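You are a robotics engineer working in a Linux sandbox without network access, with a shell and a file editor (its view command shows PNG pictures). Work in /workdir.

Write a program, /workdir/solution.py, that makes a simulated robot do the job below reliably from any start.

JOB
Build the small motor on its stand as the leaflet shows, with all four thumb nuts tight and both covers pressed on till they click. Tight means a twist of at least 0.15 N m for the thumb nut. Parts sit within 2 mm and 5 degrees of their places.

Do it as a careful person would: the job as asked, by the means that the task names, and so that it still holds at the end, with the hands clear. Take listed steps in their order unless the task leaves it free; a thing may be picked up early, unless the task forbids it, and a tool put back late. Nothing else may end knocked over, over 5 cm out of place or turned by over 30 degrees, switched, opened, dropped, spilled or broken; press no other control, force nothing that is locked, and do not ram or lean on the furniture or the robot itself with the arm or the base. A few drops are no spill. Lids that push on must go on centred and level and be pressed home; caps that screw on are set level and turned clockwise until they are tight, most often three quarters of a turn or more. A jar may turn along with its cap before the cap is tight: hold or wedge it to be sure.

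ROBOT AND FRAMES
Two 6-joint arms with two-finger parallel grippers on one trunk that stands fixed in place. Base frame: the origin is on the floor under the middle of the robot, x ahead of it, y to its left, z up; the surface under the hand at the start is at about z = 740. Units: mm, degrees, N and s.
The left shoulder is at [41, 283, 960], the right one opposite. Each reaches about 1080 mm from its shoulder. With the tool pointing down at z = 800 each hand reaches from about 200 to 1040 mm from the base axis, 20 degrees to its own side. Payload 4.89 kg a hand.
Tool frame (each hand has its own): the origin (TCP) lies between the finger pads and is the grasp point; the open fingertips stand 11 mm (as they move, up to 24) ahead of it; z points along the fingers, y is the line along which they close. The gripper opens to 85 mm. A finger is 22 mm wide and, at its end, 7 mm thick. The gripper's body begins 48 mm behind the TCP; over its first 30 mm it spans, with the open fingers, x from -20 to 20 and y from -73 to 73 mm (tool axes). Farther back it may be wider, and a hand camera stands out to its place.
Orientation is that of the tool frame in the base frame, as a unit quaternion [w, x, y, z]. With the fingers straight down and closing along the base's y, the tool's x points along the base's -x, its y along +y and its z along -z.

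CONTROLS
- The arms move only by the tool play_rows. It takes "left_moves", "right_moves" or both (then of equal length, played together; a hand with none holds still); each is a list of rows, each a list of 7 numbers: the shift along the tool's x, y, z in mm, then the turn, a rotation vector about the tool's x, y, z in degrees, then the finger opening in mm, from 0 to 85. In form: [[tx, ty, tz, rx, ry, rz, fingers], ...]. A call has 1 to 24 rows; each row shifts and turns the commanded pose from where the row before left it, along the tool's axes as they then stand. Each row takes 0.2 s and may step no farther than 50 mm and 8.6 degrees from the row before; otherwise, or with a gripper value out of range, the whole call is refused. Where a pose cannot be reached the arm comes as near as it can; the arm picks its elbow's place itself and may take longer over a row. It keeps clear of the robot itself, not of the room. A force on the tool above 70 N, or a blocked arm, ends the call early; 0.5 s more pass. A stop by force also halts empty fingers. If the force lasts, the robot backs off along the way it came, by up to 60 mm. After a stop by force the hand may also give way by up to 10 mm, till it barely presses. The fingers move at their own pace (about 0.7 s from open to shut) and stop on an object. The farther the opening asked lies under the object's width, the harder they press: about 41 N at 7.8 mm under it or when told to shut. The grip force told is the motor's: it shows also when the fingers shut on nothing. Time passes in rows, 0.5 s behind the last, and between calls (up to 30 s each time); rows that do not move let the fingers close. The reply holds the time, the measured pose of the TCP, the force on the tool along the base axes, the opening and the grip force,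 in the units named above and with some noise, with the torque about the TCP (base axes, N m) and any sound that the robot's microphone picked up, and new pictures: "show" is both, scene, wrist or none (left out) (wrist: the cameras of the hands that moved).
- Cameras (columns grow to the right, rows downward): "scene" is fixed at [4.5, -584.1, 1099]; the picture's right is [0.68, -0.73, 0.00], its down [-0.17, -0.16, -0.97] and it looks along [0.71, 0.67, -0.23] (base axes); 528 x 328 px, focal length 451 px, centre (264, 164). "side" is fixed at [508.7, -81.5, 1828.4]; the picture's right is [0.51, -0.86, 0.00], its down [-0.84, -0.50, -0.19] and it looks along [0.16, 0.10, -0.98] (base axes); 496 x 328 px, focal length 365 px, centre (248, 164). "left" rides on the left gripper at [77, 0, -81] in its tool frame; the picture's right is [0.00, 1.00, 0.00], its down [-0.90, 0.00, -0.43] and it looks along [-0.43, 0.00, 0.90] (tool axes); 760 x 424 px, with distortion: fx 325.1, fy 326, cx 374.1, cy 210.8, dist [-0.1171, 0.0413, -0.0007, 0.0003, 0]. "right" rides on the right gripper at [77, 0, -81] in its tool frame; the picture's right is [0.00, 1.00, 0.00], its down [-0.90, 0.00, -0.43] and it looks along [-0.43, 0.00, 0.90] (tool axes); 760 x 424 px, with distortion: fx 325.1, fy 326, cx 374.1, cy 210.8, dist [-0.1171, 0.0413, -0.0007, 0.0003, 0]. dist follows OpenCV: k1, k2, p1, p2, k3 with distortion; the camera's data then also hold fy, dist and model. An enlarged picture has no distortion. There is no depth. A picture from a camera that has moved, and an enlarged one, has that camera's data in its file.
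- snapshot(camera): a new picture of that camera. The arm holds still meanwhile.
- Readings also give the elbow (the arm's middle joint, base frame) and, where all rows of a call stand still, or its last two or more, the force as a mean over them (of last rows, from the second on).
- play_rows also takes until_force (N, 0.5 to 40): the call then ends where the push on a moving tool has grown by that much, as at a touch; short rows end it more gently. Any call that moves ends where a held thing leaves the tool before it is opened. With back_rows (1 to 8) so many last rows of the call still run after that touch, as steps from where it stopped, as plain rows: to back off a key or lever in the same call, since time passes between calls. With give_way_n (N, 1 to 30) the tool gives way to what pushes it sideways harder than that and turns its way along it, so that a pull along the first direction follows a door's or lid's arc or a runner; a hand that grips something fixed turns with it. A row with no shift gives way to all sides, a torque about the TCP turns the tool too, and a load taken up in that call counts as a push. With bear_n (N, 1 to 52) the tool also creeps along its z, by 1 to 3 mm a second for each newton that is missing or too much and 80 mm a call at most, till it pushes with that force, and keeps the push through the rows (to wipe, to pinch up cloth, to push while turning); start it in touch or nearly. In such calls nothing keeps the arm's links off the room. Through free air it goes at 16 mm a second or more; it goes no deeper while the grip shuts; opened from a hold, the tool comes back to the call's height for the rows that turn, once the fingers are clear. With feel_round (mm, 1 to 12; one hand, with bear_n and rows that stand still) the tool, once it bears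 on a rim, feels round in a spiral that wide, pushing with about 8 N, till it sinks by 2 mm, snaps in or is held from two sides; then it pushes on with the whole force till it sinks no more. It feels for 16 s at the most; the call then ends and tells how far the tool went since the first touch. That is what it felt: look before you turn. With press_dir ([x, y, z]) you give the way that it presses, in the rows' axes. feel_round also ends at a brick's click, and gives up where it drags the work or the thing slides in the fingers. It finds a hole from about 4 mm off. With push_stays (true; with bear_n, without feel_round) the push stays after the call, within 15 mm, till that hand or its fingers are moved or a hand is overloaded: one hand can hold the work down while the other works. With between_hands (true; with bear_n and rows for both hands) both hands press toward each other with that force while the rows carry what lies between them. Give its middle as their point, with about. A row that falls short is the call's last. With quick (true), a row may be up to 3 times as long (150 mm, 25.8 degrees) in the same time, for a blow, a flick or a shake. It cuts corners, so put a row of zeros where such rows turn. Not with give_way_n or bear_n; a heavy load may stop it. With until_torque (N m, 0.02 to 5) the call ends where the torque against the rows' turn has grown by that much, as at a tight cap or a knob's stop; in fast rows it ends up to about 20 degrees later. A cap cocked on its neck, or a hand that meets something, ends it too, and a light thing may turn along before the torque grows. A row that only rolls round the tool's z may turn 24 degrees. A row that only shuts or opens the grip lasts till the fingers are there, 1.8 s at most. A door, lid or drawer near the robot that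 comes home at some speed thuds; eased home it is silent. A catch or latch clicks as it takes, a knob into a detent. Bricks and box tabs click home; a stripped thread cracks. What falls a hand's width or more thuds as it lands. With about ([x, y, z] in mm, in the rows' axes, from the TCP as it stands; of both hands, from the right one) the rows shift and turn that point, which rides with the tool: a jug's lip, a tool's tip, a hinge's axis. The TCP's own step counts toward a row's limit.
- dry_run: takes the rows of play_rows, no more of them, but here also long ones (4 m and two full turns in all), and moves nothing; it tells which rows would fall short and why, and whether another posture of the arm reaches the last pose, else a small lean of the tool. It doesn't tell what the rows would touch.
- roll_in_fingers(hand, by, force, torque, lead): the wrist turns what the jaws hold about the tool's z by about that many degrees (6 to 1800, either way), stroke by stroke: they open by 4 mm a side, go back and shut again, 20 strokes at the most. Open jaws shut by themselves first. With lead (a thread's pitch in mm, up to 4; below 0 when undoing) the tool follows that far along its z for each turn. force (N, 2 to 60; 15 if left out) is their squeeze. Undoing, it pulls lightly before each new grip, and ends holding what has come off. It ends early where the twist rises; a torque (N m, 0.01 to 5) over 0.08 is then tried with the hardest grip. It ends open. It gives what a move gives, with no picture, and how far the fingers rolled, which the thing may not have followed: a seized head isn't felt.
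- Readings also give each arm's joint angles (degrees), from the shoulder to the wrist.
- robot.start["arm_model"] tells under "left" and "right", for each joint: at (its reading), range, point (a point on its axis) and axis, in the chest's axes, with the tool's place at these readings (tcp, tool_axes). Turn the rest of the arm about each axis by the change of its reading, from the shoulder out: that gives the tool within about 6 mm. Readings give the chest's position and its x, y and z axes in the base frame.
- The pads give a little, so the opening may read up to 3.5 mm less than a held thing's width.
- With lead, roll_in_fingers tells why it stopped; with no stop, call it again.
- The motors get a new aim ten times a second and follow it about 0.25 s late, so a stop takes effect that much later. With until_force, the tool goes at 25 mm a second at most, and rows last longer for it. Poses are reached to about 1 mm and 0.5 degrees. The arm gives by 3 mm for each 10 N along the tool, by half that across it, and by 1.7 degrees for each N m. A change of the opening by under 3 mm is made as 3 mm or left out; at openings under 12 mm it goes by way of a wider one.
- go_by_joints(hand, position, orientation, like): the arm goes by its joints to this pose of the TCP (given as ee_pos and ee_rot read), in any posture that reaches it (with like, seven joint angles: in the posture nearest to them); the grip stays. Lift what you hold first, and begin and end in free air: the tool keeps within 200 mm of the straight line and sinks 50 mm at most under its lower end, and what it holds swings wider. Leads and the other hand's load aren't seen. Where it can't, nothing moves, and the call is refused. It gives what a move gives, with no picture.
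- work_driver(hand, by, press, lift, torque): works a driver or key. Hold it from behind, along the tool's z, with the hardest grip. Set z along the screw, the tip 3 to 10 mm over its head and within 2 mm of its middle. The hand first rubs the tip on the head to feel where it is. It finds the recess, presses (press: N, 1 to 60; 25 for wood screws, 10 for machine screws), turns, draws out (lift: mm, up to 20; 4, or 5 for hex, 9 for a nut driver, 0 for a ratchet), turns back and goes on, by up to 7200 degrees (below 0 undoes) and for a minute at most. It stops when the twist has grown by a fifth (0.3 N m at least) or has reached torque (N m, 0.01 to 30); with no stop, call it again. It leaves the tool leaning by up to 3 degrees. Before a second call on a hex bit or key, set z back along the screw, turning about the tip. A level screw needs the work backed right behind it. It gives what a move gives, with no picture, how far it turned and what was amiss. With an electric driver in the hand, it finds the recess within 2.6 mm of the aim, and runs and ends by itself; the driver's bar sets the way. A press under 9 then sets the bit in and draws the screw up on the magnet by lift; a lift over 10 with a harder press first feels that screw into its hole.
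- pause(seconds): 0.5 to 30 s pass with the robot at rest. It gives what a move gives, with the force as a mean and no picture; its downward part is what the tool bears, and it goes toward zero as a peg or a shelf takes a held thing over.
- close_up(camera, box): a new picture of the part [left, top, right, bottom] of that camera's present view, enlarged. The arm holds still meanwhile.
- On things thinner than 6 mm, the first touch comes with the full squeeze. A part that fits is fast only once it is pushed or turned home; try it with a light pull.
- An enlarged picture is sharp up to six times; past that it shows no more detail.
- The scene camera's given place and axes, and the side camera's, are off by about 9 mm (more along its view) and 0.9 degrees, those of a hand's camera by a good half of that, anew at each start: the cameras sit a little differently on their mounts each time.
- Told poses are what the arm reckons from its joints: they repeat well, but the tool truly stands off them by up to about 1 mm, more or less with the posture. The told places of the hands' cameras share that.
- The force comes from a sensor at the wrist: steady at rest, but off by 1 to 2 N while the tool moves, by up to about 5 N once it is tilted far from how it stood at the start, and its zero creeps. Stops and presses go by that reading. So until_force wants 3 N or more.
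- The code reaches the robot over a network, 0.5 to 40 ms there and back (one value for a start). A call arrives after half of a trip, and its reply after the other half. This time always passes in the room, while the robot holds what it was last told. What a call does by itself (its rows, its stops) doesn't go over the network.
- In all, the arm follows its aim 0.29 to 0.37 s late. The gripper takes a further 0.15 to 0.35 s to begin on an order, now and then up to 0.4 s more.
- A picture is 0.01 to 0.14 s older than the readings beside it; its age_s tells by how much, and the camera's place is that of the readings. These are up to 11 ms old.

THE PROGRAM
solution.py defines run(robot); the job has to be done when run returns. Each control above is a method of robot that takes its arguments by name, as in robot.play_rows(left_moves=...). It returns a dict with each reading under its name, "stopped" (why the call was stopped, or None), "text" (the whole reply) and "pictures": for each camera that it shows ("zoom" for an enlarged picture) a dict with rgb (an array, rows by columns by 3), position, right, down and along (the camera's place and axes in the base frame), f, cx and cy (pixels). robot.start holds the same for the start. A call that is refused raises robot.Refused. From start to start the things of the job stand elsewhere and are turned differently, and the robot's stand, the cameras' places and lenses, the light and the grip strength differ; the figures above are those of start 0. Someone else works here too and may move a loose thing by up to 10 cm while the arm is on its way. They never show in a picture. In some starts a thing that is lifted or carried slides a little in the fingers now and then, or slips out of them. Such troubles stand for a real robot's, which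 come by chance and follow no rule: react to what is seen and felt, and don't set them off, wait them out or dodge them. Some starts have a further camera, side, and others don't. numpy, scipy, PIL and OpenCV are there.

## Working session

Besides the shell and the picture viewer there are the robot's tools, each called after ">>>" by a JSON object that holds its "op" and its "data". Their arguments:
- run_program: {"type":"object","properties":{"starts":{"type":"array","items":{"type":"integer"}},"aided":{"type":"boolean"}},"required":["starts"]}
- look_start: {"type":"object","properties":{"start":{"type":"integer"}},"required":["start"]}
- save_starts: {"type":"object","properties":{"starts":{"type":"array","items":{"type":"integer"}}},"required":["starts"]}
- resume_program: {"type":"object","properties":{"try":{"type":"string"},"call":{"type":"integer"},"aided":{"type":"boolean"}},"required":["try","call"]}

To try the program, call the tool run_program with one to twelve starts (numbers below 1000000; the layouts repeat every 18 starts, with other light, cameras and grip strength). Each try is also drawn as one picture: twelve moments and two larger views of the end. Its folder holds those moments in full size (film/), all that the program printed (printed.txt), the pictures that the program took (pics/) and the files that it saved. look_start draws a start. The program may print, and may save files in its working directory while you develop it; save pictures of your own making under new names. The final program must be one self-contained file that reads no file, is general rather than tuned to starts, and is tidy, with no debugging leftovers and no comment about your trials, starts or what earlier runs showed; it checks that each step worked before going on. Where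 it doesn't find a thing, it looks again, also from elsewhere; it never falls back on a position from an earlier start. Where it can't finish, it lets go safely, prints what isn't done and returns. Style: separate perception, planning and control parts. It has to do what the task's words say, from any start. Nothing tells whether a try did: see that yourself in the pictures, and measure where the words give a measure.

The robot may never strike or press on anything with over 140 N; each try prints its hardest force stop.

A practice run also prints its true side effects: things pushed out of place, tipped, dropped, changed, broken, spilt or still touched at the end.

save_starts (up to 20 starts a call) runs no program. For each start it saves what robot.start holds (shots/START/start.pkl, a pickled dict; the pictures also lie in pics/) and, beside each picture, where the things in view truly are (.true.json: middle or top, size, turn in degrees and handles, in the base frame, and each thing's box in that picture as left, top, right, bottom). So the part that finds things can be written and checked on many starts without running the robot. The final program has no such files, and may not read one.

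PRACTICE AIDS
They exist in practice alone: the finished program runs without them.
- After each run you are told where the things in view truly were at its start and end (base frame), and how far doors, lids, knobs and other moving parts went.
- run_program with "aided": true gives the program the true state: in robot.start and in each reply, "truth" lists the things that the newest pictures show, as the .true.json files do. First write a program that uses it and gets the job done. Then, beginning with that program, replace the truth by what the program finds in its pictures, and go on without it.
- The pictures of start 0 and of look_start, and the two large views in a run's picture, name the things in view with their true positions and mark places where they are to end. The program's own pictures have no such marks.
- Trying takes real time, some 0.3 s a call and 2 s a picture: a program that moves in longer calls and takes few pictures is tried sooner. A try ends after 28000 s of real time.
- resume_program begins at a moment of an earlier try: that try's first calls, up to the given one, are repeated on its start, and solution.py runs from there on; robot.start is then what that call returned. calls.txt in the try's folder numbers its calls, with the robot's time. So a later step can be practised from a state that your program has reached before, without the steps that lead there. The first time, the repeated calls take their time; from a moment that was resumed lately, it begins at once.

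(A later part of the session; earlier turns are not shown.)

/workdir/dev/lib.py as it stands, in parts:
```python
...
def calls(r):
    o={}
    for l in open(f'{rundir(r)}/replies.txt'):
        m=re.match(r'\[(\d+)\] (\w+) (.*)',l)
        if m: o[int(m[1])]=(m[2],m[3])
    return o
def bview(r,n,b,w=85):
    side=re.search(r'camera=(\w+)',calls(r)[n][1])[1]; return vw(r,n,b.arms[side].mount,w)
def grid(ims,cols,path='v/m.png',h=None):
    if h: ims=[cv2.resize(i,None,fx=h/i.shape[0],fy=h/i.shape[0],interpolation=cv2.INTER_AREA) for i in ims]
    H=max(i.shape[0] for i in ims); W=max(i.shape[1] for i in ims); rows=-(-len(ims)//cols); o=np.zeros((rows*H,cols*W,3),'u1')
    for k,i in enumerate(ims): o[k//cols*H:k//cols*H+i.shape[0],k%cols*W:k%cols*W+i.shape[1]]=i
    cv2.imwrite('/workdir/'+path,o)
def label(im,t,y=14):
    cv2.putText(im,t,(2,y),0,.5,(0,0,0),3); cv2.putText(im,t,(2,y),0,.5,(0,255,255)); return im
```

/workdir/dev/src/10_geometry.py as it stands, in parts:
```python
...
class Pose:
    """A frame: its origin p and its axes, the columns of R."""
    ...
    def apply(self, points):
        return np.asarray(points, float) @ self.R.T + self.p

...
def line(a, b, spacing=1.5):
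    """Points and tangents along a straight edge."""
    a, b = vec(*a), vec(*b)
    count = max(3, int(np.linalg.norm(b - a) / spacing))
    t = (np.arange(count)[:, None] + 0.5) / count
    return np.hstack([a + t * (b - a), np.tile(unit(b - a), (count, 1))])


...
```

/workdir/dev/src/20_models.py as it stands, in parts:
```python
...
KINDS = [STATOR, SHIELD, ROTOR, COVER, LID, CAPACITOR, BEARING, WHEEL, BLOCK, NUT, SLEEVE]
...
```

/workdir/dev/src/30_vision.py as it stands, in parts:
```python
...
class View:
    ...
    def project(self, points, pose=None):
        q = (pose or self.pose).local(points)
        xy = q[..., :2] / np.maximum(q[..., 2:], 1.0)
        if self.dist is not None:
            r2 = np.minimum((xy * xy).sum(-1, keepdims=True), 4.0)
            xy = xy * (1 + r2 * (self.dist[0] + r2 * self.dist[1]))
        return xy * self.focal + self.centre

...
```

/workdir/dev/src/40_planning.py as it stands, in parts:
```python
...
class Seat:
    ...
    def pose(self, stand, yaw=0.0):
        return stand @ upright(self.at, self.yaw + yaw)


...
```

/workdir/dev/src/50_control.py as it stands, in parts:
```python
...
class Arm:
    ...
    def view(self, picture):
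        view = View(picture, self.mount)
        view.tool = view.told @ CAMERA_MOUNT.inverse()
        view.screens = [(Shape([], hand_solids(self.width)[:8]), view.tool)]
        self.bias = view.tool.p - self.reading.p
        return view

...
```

```bash
cd /workdir
cat > dev/fd.py <<'E'
from lib import *
NAME={k.name:k for k in KINDS}
def datasets():
    out=[]
    for d in sorted(glob.glob('/workdir/runs/021_start*'),key=lambda s:int(s.split('start')[1])):
        r=os.path.basename(d)
        for l in open(d+'/log.txt'):
            m=re.match(r'\[\d+\] DATA (.*?) \| (\d+) \| (.*?)\| (.*)',l)
            if m: out.append(dict(run=r,kind=NAME[m[1]],over=int(m[2]),close=[int(x) for x in m[3].split()],middle=np.array(m[4].split(),float)))
    return out
_rd=rundir
def rundir(r): return f'/workdir/runs/{r}' if os.path.isdir(f'/workdir/runs/{r}') else _rd(r)
import lib; lib.rundir=rundir
def truth(D):
    best=None
    for n in D['close']+[D['over']]:
        for t in pickle.load(open(f"{rundir(D['run'])}/p{n:04d}.cam",'rb'))['truth'] or []:
            yield t
E
cd dev; python - <<'E'
from fd import *
DS=datasets(); print(len(DS))
D=DS[3]
for t in truth(D): print(t)
E
```

```text
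133
{'name': 'ball bearing', 'centre': [567.0, -41.0, 745.0], 'size': [31.0, 31.0, 10.0], 'yaw': 26.0, 'tilt': 0, 'foot_top_z': [740.0, 750.0]}
{'name': 'finned stator', 'centre': [737.0, 394.0, 772.0], 'size': [83.0, 83.0, 64.0], 'yaw': -17.0, 'tilt': 0, 'foot_top_z': [740.0, 804.0]}
{'name': 'motor rotor', 'centre': [530.0, 376.0, 759.0], 'size': [40.0, 40.0, 132.0], 'yaw': -57.0, 'tilt': 92, 'foot_top_z': [732.0, 787.0]}
{'name': 'ball bearing', 'centre': [582.0, 116.0, 745.0], 'size': [31.0, 31.0, 10.0], 'yaw': -163.0, 'tilt': 0, 'foot_top_z': [740.0, 750.0]}
{'name': 'rear end shield', 'centre': [839.0, -100.0, 751.0], 'size': [88.0, 88.0, 23.0], 'yaw': -90.0, 'tilt': 0, 'foot_top_z': [740.0, 763.0]}
{'name': 'spacer sleeve', 'centre': [808.0, -314.0, 746.0], 'size': [12.0, 12.0, 12.0], 'yaw': 121.0, 'tilt': 0, 'foot_top_z': [740.0, 752.0]}
{'name': 'spacer sleeve', 'centre': [862.0, 113.0, 746.0], 'size': [12.0, 12.0, 12.0], 'yaw': -128.0, 'tilt': 0, 'foot_top_z': [740.0, 752.0]}
{'name': 'spacer sleeve', 'centre': [885.0, 56.0, 746.0], 'size': [12.0, 12.0, 12.0], 'yaw': 59.0, 'tilt': 0, 'foot_top_z': [740.0, 752.0]}
{'name': 'spacer sleeve', 'centre': [533.0, 57.0, 746.0], 'size': [12.0, 12.0, 12.0], 'yaw': 161.0, 'tilt': 0, 'foot_top_z': [740.0, 752.0]}
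{'name': 'encoder wheel', 'centre': [682.0, -260.0, 747.0], 'size': [33.0, 33.0, 14.0], 'yaw': -139.0, 'tilt': 0, 'foot_top_z': [740.0, 754.0]}
{'name': 'run capacitor', 'centre': [727.0, 309.0, 753.0], 'size': [26.0, 18.0, 26.0], 'yaw': -89.0, 'tilt': 0, 'foot_top_z': [740.0, 766.0]}
{'name': 'terminal block', 'centre': [798.0, -1048.0, 10.0], 'size': [20.0, 18.0, 25.0], 'yaw': 80.0, 'tilt': 90, 'foot_top_z': [0.0, 20.0]}
{'name': 'thumb nut', 'centre': [644.0, -133.0, 745.0], 'size': [21.0, 21.0, 10.0], 'yaw': 153.0, 'tilt': 0, 'foot_top_z': [740.0, 750.0]}
{'name': 'thumb nut', 'centre': [644.0, -86.0, 745.0], 'size': [21.0, 21.0, 10.0], 'yaw': 78.0, 'tilt': 0, 'foot_top_z': [740.0, 750.0]}
{'name': 'thumb nut', 'centre': [630.0, -176.0, 745.0], 'size': [21.0, 21.0, 10.0], 'yaw': -109.0, 'tilt': 0, 'foot_top_z': [740.0, 750.0]}
{'name': 'thumb nut', 'centre': [731.0, -155.0, 745.0], 'size': [21.0, 21.0, 10.0], 'yaw': -176.0, 'tilt': 0, 'foot_top_z': [740.0, 750.0]}
{'name': 'ball bearing', 'centre': [567.0, -41.0, 745.0], 'size': [31.0, 31.0, 10.0], 'yaw': 26.0, 'tilt': 0, 'foot_top_z': [740.0, 750.0]}
{'name': 'finned stator', 'centre': [737.0, 394.0, 772.0], 'size': [83.0, 83.0, 64.0], 'yaw': -17.0, 'tilt': 0, 'foot_top_z': [740.0, 804.0]}
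{'name': 'motor rotor', 'centre': [530.0, 376.0, 759.0], 'size': [40.0, 40.0, 132.0], 'yaw': -57.0, 'tilt': 92, 'foot_top_z': [732.0, 787.0]}
{'name': 'ball bearing', 'centre': [582.0, 116.0, 745.0], 'size': [31.0, 31.0, 10.0], 'yaw': -163.0, 'tilt': 0, 'foot_top_z': [740.0, 750.0]}
{'name': 'rear end shield', 'centre': [839.0, -100.0, 751.0], 'size': [88.0, 88.0, 23.0], 'yaw': -90.0, 'tilt': 0, 'foot_top_z': [740.0, 763.0]}
{'name': 'spacer sleeve', 'centre': [808.0, -314.0, 746.0], 'size': [12.0, 12.0, 12.0], 'yaw': 121.0, 'tilt': 0, 'foot_top_z': [740.0, 752.0]}
{'name': 'spacer sleeve', 'centre': [862.0, 113.0, 746.0], 'size': [12.0, 12.0, 12.0], 'yaw': -128.0, 'tilt': 0, 'foot_top_z': [740.0, 752.0]}
{'name': 'spacer sleeve', 'centre': [885.0, 56.0, 746.0], 'size': [12.0, 12.0, 12.0], 'yaw': 59.0, 'tilt': 0, 'foot_top_z': [740.0, 752.0]}
{'name': 'spacer sleeve', 'centre': [533.0, 57.0, 746.0], 'size': [12.0, 12.0, 12.0], 'yaw': 161.0, 'tilt': 0, 'foot_top_z': [740.0, 752.0]}
{'name': 'encoder wheel', 'centre': [682.0, -260.0, 747.0], 'size': [33.0, 33.0, 14.0], 'yaw': -139.0, 'tilt': 0, 'foot_top_z': [740.0, 754.0]}
{'name': 'run capacitor', 'centre': [727.0, 309.0, 753.0], 'size': [26.0, 18.0, 26.0], 'yaw': -89.0, 'tilt': 0, 'foot_top_z': [740.0, 766.0]}
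{'name': 'terminal block', 'centre': [798.0, -1048.0, 10.0], 'size': [20.0, 18.0, 25.0], 'yaw': 80.0, 'tilt': 90, 'foot_top_z': [0.0, 20.0]}
{'name': 'thumb nut', 'centre': [644.0, -133.0, 745.0], 'size': [21.0, 21.0, 10.0], 'yaw': 153.0, 'tilt': 0, 'foot_top_z': [740.0, 750.0]}
{'name': 'thumb nut', 'centre': [644.0, -86.0, 745.0], 'size': [21.0, 21.0, 10.0], 'yaw': 78.0, 'tilt': 0, 'foot_top_z': [740.0, 750.0]}
{'name': 'thumb nut', 'centre': [630.0, -176.0, 745.0], 'size': [21.0, 21.0, 10.0], 'yaw': -109.0, 'tilt': 0, 'foot_top_z': [740.0, 750.0]}
{'name': 'thumb nut', 'centre': [731.0, -155.0, 745.0], 'size': [21.0, 21.0, 10.0], 'yaw': -176.0, 'tilt': 0, 'foot_top_z': [740.0, 750.0]}
{'name': 'ball bearing', 'centre': [567.0, -41.0, 745.0], 'size': [31.0, 31.0, 10.0], 'yaw': 26.0, 'tilt': 0, 'foot_top_z': [740.0, 750.0]}
{'name': 'finned stator', 'centre': [737.0, 394.0, 772.0], 'size': [83.0, 83.0, 64.0], 'yaw': -17.0, 'tilt': 0, 'foot_top_z': [740.0, 804.0]}
{'name': 'motor rotor', 'centre': [530.0, 376.0, 759.0], 'size': [40.0, 40.0, 132.0], 'yaw': -57.0, 'tilt': 92, 'foot_top_z': [732.0, 787.0]}
{'name': 'ball bearing', 'centre': [582.0, 116.0, 745.0], 'size': [31.0, 31.0, 10.0], 'yaw': -163.0, 'tilt': 0, 'foot_top_z': [740.0, 750.0]}
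{'name': 'rear end shield', 'centre': [839.0, -100.0, 751.0], 'size': [88.0, 88.0, 23.0], 'yaw': -90.0, 'tilt': 0, 'foot_top_z': [740.0, 763.0]}
{'name': 'spacer sleeve', 'centre': [808.0, -314.0, 746.0], 'size': [12.0, 12.0, 12.0], 'yaw': 121.0, 'tilt': 0, 'foot_top_z': [740.0, 752.0]}
{'name': 'spacer sleeve', 'centre': [862.0, 113.0, 746.0], 'size': [12.0, 12.0, 12.0], 'yaw': -128.0, 'tilt': 0, 'foot_top_z': [740.0, 752.0]}
{'name': 'spacer sleeve', 'centre': [885.0, 56.0, 746.0], 'size': [12.0, 12.0, 12.0], 'yaw': 59.0, 'tilt': 0, 'foot_top_z': [740.0, 752.0]}
{'name': 'spacer sleeve', 'centre': [533.0, 57.0, 746.0], 'size': [12.0, 12.0, 12.0], 'yaw': 161.0, 'tilt': 0, 'foot_top_z': [740.0, 752.0]}
{'name': 'encoder wheel', 'centre': [682.0, -260.0, 747.0], 'size': [33.0, 33.0, 14.0], 'yaw': -139.0, 'tilt': 0, 'foot_top_z': [740.0, 754.0]}
{'name': 'run capacitor', 'centre': [727.0, 309.0, 753.0], 'size': [26.0, 18.0, 26.0], 'yaw': -89.0, 'tilt': 0, 'foot_top_z': [740.0, 766.0]}
{'name': 'terminal block', 'centre': [798.0, -1048.0, 10.0], 'size': [20.0, 18.0, 25.0], 'yaw': 80.0, 'tilt': 90, 'foot_top_z': [0.0, 20.0]}
{'name': 'thumb nut', 'centre': [644.0, -133.0, 745.0], 'size': [21.0, 21.0, 10.0], 'yaw': 153.0, 'tilt': 0, 'foot_top_z': [740.0, 750.0]}
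{'name': 'thumb nut', 'centre': [644.0, -86.0, 745.0], 'size': [21.0, 21.0, 10.0], 'yaw': 78.0, 'tilt': 0, 'foot_top_z': [740.0, 750.0]}
{'name': 'thumb nut', 'centre': [630.0, -176.0, 745.0], 'size': [21.0, 21.0, 10.0], 'yaw': -109.0, 'tilt': 0, 'foot_top_z': [740.0, 750.0]}
{'name': 'thumb nut', 'centre': [731.0, -155.0, 745.0], 'size': [21.0, 21.0, 10.0], 'yaw': -176.0, 'tilt': 0, 'foot_top_z': [740.0, 750.0]}
{'name': 'ball bearing', 'centre': [567.0, -41.0, 745.0], 'size': [31.0, 31.0, 10.0], 'yaw': 26.0, 'tilt': 0, 'foot_top_z': [740.0, 750.0]}
{'name': 'finned stator', 'centre': [737.0, 394.0, 772.0], 'size': [83.0, 83.0, 64.0], 'yaw': -17.0, 'tilt': 0, 'foot_top_z': [740.0, 804.0]}
{'name': 'motor rotor', 'centre': [530.0, 376.0, 759.0], 'size': [40.0, 40.0, 132.0], 'yaw': -57.0, 'tilt': 92, 'foot_top_z': [732.0, 787.0]}
{'name': 'ball bearing', 'centre': [582.0, 116.0, 745.0], 'size': [31.0, 31.0, 10.0], 'yaw': -163.0, 'tilt': 0, 'foot_top_z': [740.0, 750.0]}
{'name': 'rear end shield', 'centre': [839.0, -100.0, 751.0], 'size': [88.0, 88.0, 23.0], 'yaw': -90.0, 'tilt': 0, 'foot_top_z': [740.0, 763.0]}
{'name': 'spacer sleeve', 'centre': [808.0, -314.0, 746.0], 'size': [12.0, 12.0, 12.0], 'yaw': 121.0, 'tilt': 0, 'foot_top_z': [740.0, 752.0]}
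{'name': 'spacer sleeve', 'centre': [862.0, 113.0, 746.0], 'size': [12.0, 12.0, 12.0], 'yaw': -128.0, 'tilt': 0, 'foot_top_z': [740.0, 752.0]}
{'name': 'spacer sleeve', 'centre': [885.0, 56.0, 746.0], 'size': [12.0, 12.0, 12.0], 'yaw': 59.0, 'tilt': 0, 'foot_top_z': [740.0, 752.0]}
{'name': 'spacer sleeve', 'centre': [533.0, 57.0, 746.0], 'size': [12.0, 12.0, 12.0], 'yaw': 161.0, 'tilt': 0, 'foot_top_z': [740.0, 752.0]}
{'name': 'encoder wheel', 'centre': [682.0, -260.0, 747.0], 'size': [33.0, 33.0, 14.0], 'yaw': -139.0, 'tilt': 0, 'foot_top_z': [740.0, 754.0]}
{'name': 'run capacitor', 'centre': [727.0, 309.0, 753.0], 'size': [26.0, 18.0, 26.0], 'yaw': -89.0, 'tilt': 0, 'foot_top_z': [740.0, 766.0]}
{'name': 'terminal block', 'centre': [798.0, -1048.0, 10.0], 'size': [20.0, 18.0, 25.0], 'yaw': 80.0, 'tilt': 90, 'foot_top_z': [0.0, 20.0]}
{'name': 'thumb nut', 'centre': [644.0, -133.0, 745.0], 'size': [21.0, 21.0, 10.0], 'yaw': 153.0, 'tilt': 0, 'foot_top_z': [740.0, 750.0]}
{'name': 'thumb nut', 'centre': [644.0, -86.0, 745.0], 'size': [21.0, 21.0, 10.0], 'yaw': 78.0, 'tilt': 0, 'foot_top_z': [740.0, 750.0]}
{'name': 'thumb nut', 'centre': [630.0, -176.0, 745.0], 'size': [21.0, 21.0, 10.0], 'yaw': -109.0, 'tilt': 0, 'foot_top_z': [740.0, 750.0]}
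{'name': 'thumb nut', 'centre': [731.0, -155.0, 745.0], 'size': [21.0, 21.0, 10.0], 'yaw': -176.0, 'tilt': 0, 'foot_top_z': [740.0, 750.0]}
```

```bash
cd /workdir/dev; cat >> fd.py <<'E'
TN={'terminal block':'terminal block','capacitor':'run capacitor','terminal box lid':'terminal box lid','bearing':'ball bearing','stator':'finned stator','rotor':'motor rotor','rear end shield':'rear end shield','spacer sleeve':'spacer sleeve','thumb nut':'thumb nut','encoder wheel':'encoder wheel','encoder cover':'encoder cover'}
def near(D):
    T=[t for t in truth(D) if t['name']==TN[D['kind'].name] and 'centre' in t]
    return min(T,key=lambda t:np.linalg.norm(np.array(t['centre'])-D['middle']),default=None)
E
python - <<'E'
from fd import *
DS=datasets()
for k in KINDS:
    o=[]
    for i,D in enumerate(DS):
        if D['kind'] is k:
            t=near(D)
            o.append(f"{i}:"+(f"{t['tilt']}/{np.linalg.norm(np.array(t['centre'])-D['middle']):.0f}/z{t['centre'][2]:.0f}" if t else '-'))
    print(k.name,' '.join(o))
E
```

```text
stator 10:0/10/z772 21:- 32:- 44:- 77:0/17/z772 98:- 121:- 132:0/6/z772
rear end shield 9:0/11/z751 20:- 31:- 43:- 56:- 67:0/13/z751 76:0/12/z751 86:- 97:- 109:0/11/z751 120:- 131:0/13/z751
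rotor 0:92/8/z759 11:91/6/z760 22:90/27/z760 33:90/2/z760 45:89/3/z760 57:90/5/z760 68:90/9/z760 78:91/9/z760 87:90/2/z760 99:89/7/z760 110:90/1/z760 122:90/2/z760
encoder cover 2:- 12:- 23:- 35:- 47:- 59:- 70:- 79:180/6/z758 88:- 101:- 112:- 124:-
terminal box lid 1:- 34:- 46:- 58:- 69:- 100:- 111:- 123:-
capacitor 14:- 24:0/5/z753 37:0/4/z753 49:90/848/z9 71:90/450/z749 90:90/1/z749 102:0/5/z753 113:0/4/z753
bearing 7:0/4/z745 18:- 29:- 41:- 54:- 65:0/3/z745 74:180/3/z745 84:180/43/z745 95:- 107:0/12/z745 118:0/3/z745 129:0/3/z745
encoder wheel 4:0/3/z747 25:0/3/z747 38:124/5/z751 50:0/2/z747 61:0/2/z747 91:0/2/z747 103:0/3/z747 114:0/3/z747
terminal block 3:90/1424/z10 13:0/4/z752 36:90/2/z749 48:0/5/z752 60:90/575/z750 80:90/2/z749 89:90/3/z750 125:0/4/z752
thumb nut 8:180/162/z745 16:- 19:- 27:- 30:- 39:0/125/z745 42:- 52:180/16/z755 55:- 63:180/2/z745 66:180/3/z745 75:0/173/z745 82:174/14/z746 85:- 93:180/1/z745 96:- 105:180/2/z745 108:0/3/z745 116:180/1/z745 119:- 127:180/2/z745 130:180/1/z745
spacer sleeve 5:0/101/z746 6:0/146/z746 15:- 17:- 26:0/132/z746 28:- 40:- 51:180/3/z746 53:90/4/z746 62:90/3/z746 64:180/2/z746 72:180/3/z746 73:90/2/z746 81:90/3/z746 83:180/2/z746 92:0/2/z746 94:0/1/z746 104:90/2/z746 106:180/2/z746 115:0/3/z746 117:0/97/z746 126:180/2/z746 128:90/3/z746
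```

```bash
cd /workdir/dev; cat > t_show.py <<'E'
from fd import *
DS=datasets()
names=sys.argv[1].split(',')
ims=[]
for i,D in enumerate(DS):
    if any(n in D['kind'].name for n in names):
        for n in (D['close']+[None]*3)[:3]:
            im=pic(D['run'],n)['rgb'][...,::-1] if n else np.zeros((424,760,3),'u1')
            h,w=im.shape[:2]; im=im[:,w//2-h*6//10:w//2+h*6//10]
            ims.append(label(cv2.resize(im,(228,190),interpolation=cv2.INTER_AREA).copy(),f"{i} {D['run'][9:]}/{n}"))
grid(ims,6)
E
python t_show.py "encoder cover"
```

```text
(no output)
```

View /workdir/v/m.png

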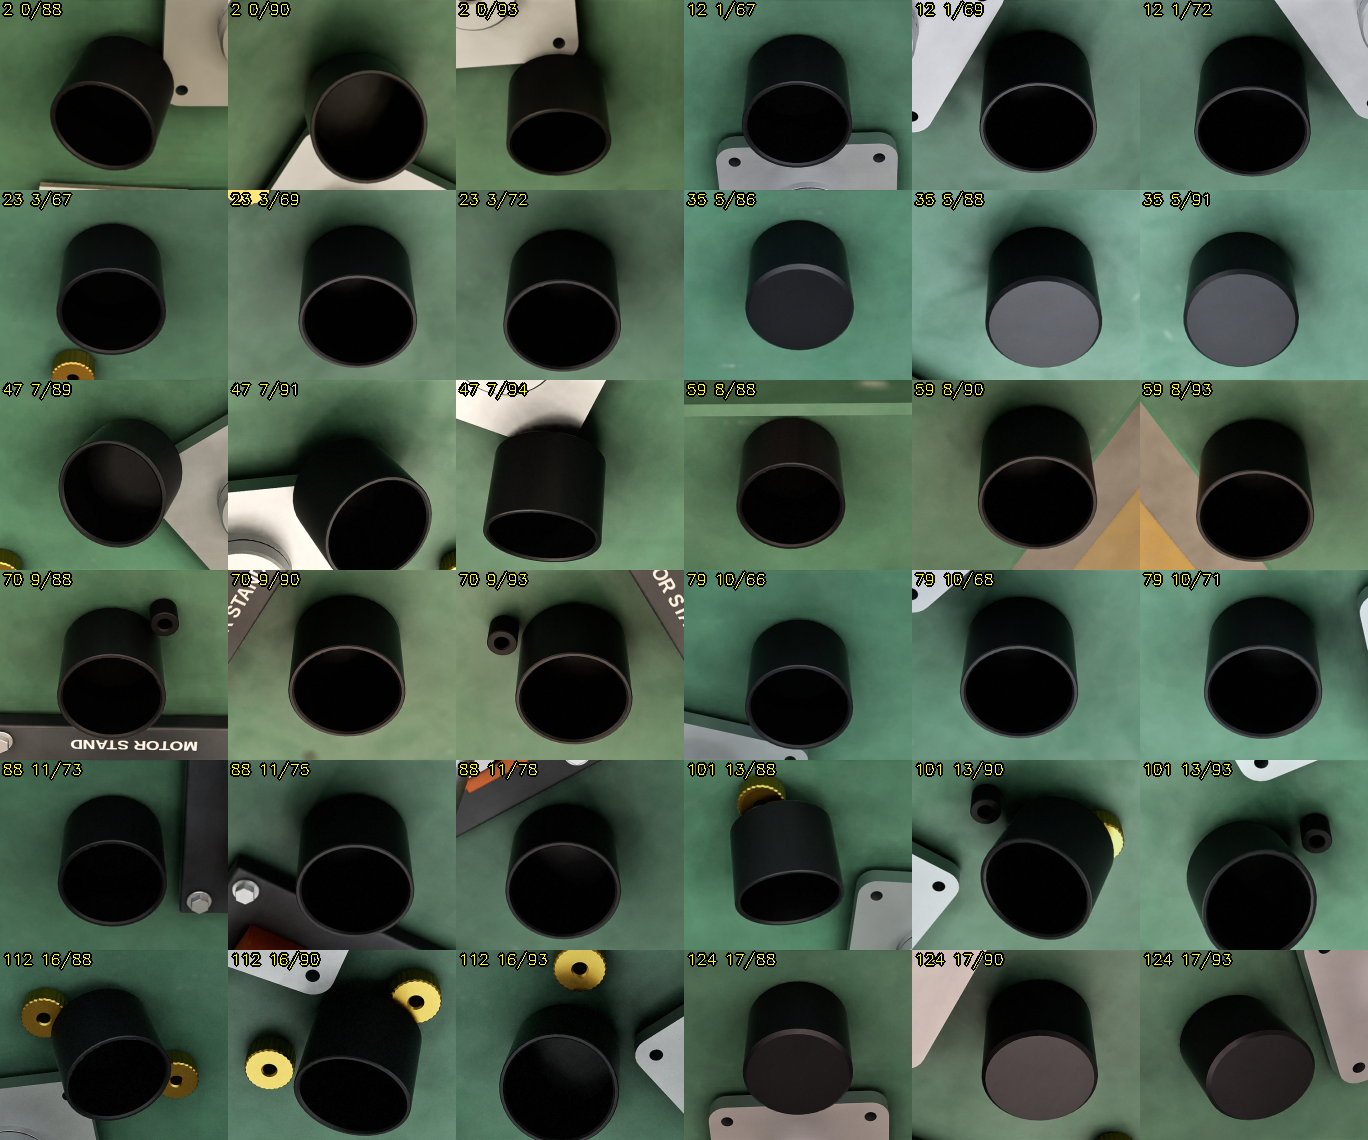

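```bash
cd /workdir/dev; python t_show.py "box lid"; cp ../v/m.png ../v/m1.png; python t_show.py "block,capacitor"; cp ../v/m.png ../v/m2.png
```

```text
(no output)
```

View /workdir/v/m1.png

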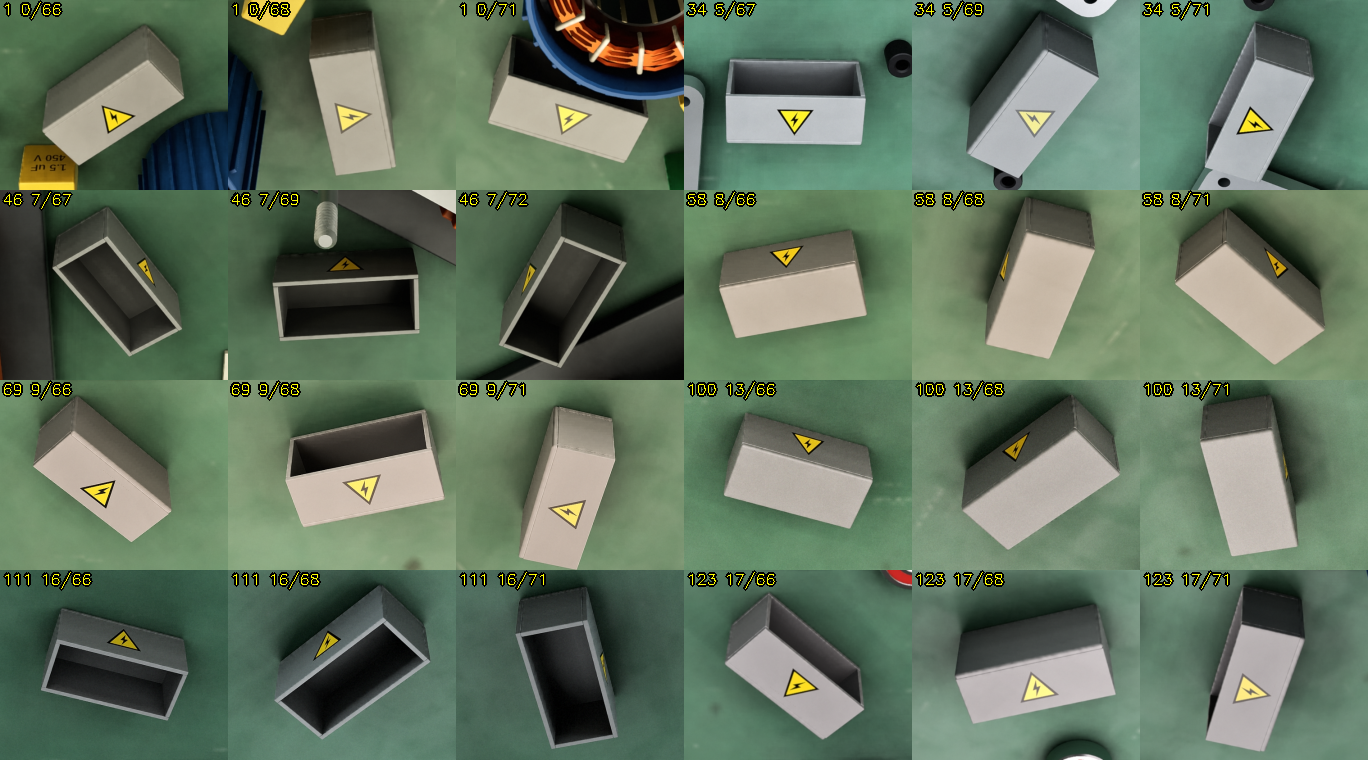

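View /workdir/v/m2.png

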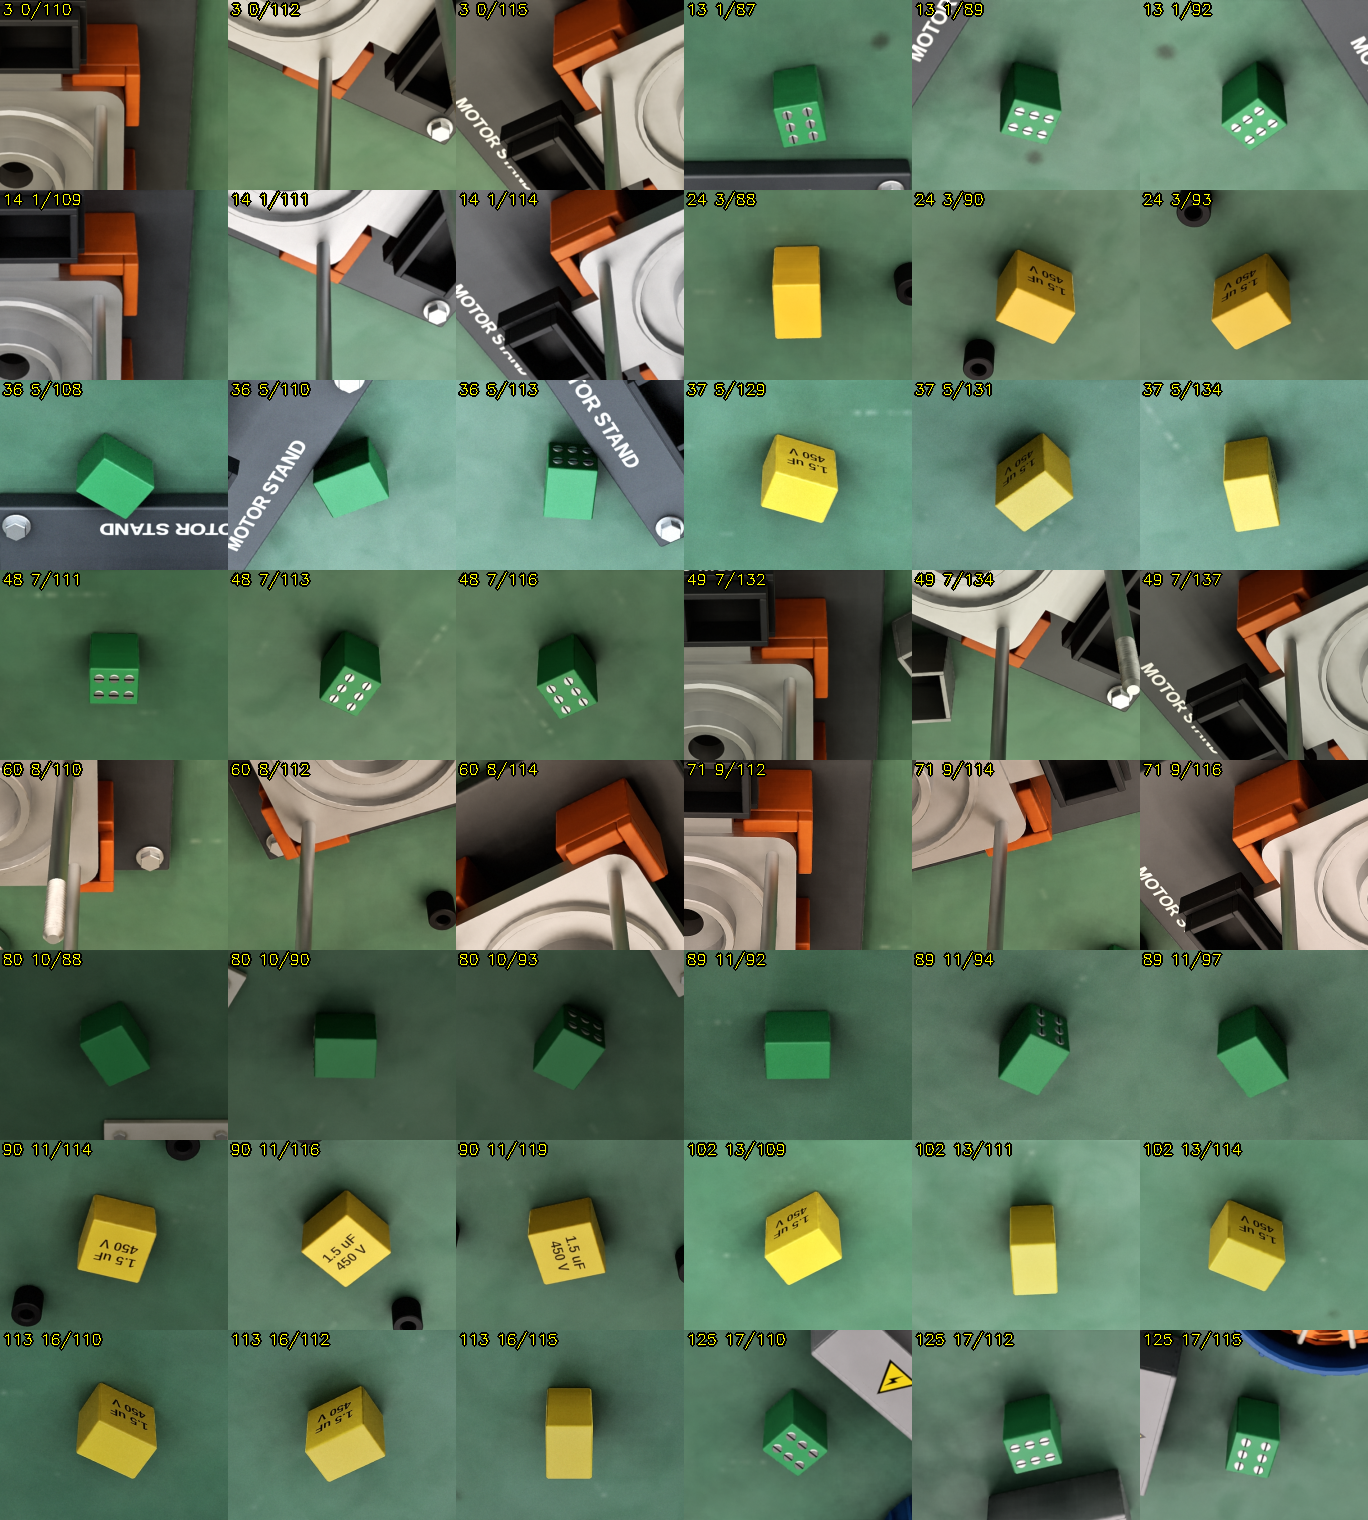

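```bash
cd /workdir/dev; python - <<'E'
from fd import *
DS=datasets()
for out,names in (('m1',('wheel','rotor','bearing')),('m2',('nut','sleeve'))):
    ims=[]
    for i,D in enumerate(DS):
        if any(n in D['kind'].name for n in names):
            n=D['close'][0]
            im=pic(D['run'],n)['rgb'][...,::-1]
            h,w=im.shape[:2]; im=im[:,w//2-h*6//10:w//2+h*6//10]
            ims.append(label(cv2.resize(im,(170,142),interpolation=cv2.INTER_AREA).copy(),f"{i} {D['run'][9:]}/{n}"))
    grid(ims,8,f'v/{out}.png')
E
```

```text
(no output)
```

View /workdir/v/m1.png

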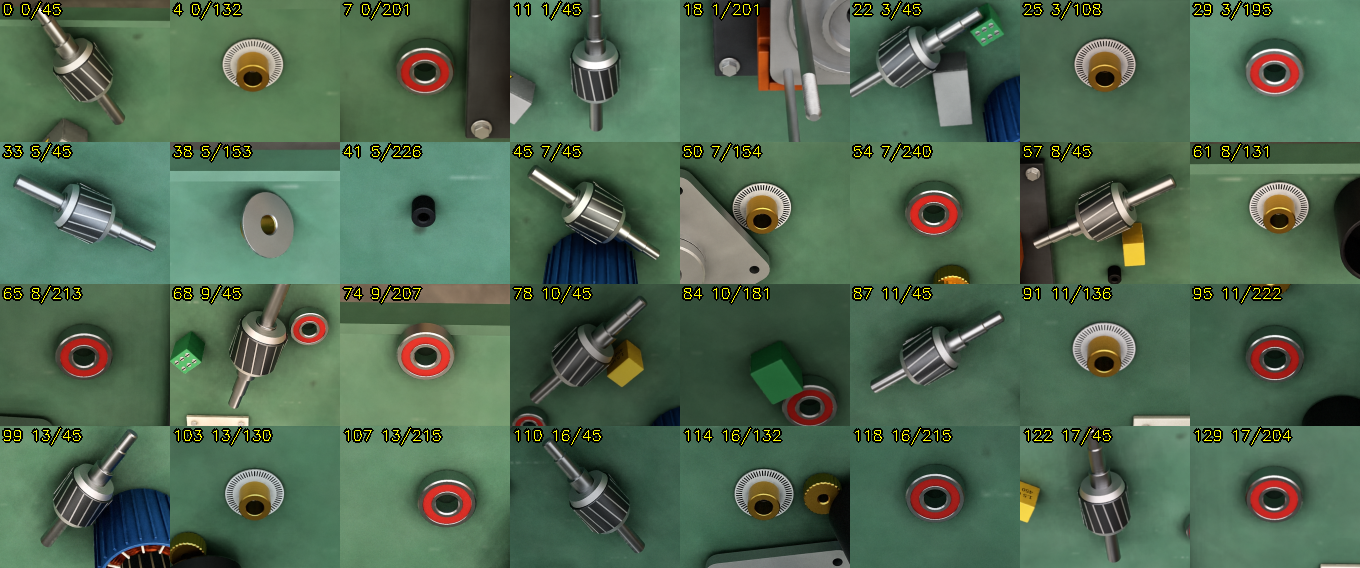

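View /workdir/v/m2.png

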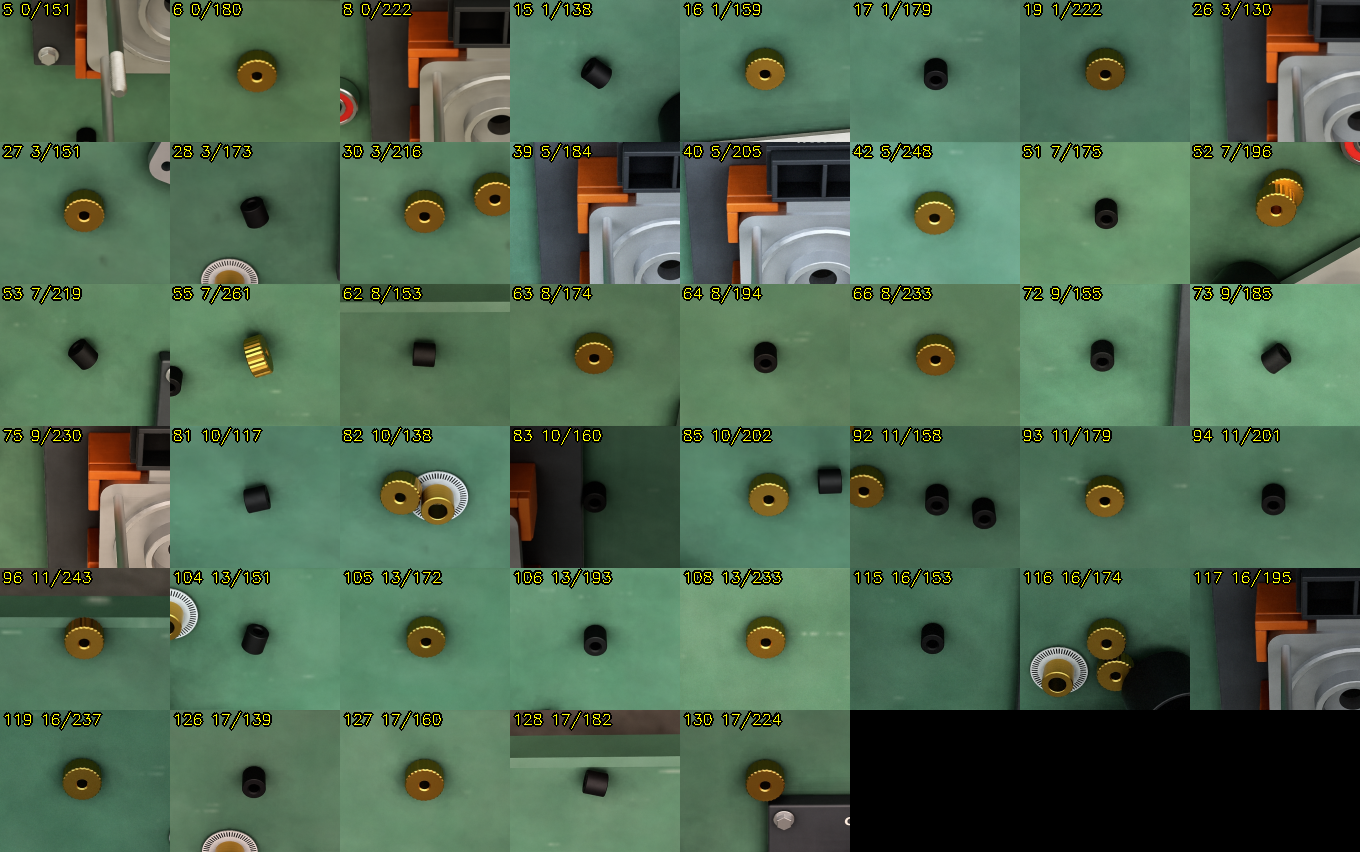

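```bash
cd /workdir/dev; cat >> fd.py <<'E'
def views(D):
    b=ck(D['run'],D['over']); return b,[bview(D['run'],n,b) for n in D['close']]
def rect(view,pose,hx,hy,s=8):
    X,Y=np.meshgrid(np.arange(-hx,hx,1/s),np.arange(hy,-hy,-1/s))
    px=view.project(pose.apply(np.stack([X,Y,0*X],-1))).astype('f4')
    return cv2.remap(view.rgb[...,::-1].copy(),px,None,cv2.INTER_CUBIC)
def ticks(im,hx,hy,s,step=10):
    for x in np.arange(-(hx//step)*step,hx,step):
        cv2.line(im,(int((x+hx)*s),0),(int((x+hx)*s),8),(0,255,255)); cv2.putText(im,str(int(x)),(int((x+hx)*s)-8,20),0,.33,(0,255,255))
        for y in np.arange(-(hy//step)*step,hy,step): cv2.circle(im,(int((x+hx)*s),int((hy-y)*s)),1,(255,0,255),-1)
    for y in np.arange(-(hy//step)*step,hy,step): cv2.putText(im,str(int(y)),(0,int((hy-y)*s)+4),0,.33,(0,255,255))
    return im
E
python - <<'E'
from fd import *
r='021_start5'; b=ck(r); C=calls(r)
print([(n,C[n][1][:60]) for n in range(1,36) if C[n][0]=='close_up'])
ns=[n for n in range(1,36) if C[n][0]=='close_up']
st=b.bench.stand
ims=[]
for n,z in ((ns[-2],-34.4),(ns[-2],-3)):
    v=bview(r,n,b); ims.append(ticks(rect(v,st@Pose((-25,0,z)),110,90,3),110,90,3))
DS=datasets()
b,V=views(DS[39]); ims.append(ticks(rect(V[0],b.bench.stand@Pose((-40,-40,-3)),33,27,10),33,27,10,5))
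ims.append(ticks(rect(V[1],b.bench.stand@Pose((-40,-40,-3)),33,27,10),33,27,10,5))
grid(ims,2)
E
```

```text
[(3, 'real=2.7 camera=right box=[140, 0, 620, 268]'), (5, 'real=1.9 camera=right box=[140, 0, 620, 268]'), (6, 'real=2.7 camera=right box=[190, 205, 570, 417]'), (8, 'real=3.0 camera=right box=[190, 205, 570, 417]'), (10, 'real=2.0 camera=right box=[53, 0, 752, 389]'), (11, 'real=3.2 camera=right box=[146, 28, 653, 311]'), (13, 'real=2.4 camera=right box=[145, 7, 662, 295]'), (16, 'real=2.7 camera=left box=[140, 0, 620, 268]'), (18, 'real=2.6 camera=left box=[140, 0, 620, 268]'), (19, 'real=2.4 camera=left box=[190, 205, 570, 417]'), (21, 'real=3.1 camera=left box=[190, 205, 570, 417]'), (23, 'real=1.7 camera=left box=[66, 0, 722, 366]'), (24, 'real=3.0 camera=left box=[156, 47, 635, 314]'), (26, 'real=2.8 camera=left box=[118, 45, 605, 317]'), (28, 'real=2.3 camera=left box=[140, 0, 620, 268]'), (31, 'real=2.1 camera=left box=[140, 0, 620, 268]'), (33, 'real=3.0 camera=left box=[210, 98, 542, 283]'), (35, 'real=2.3 camera=left box=[240, 131, 518, 286]')]
```

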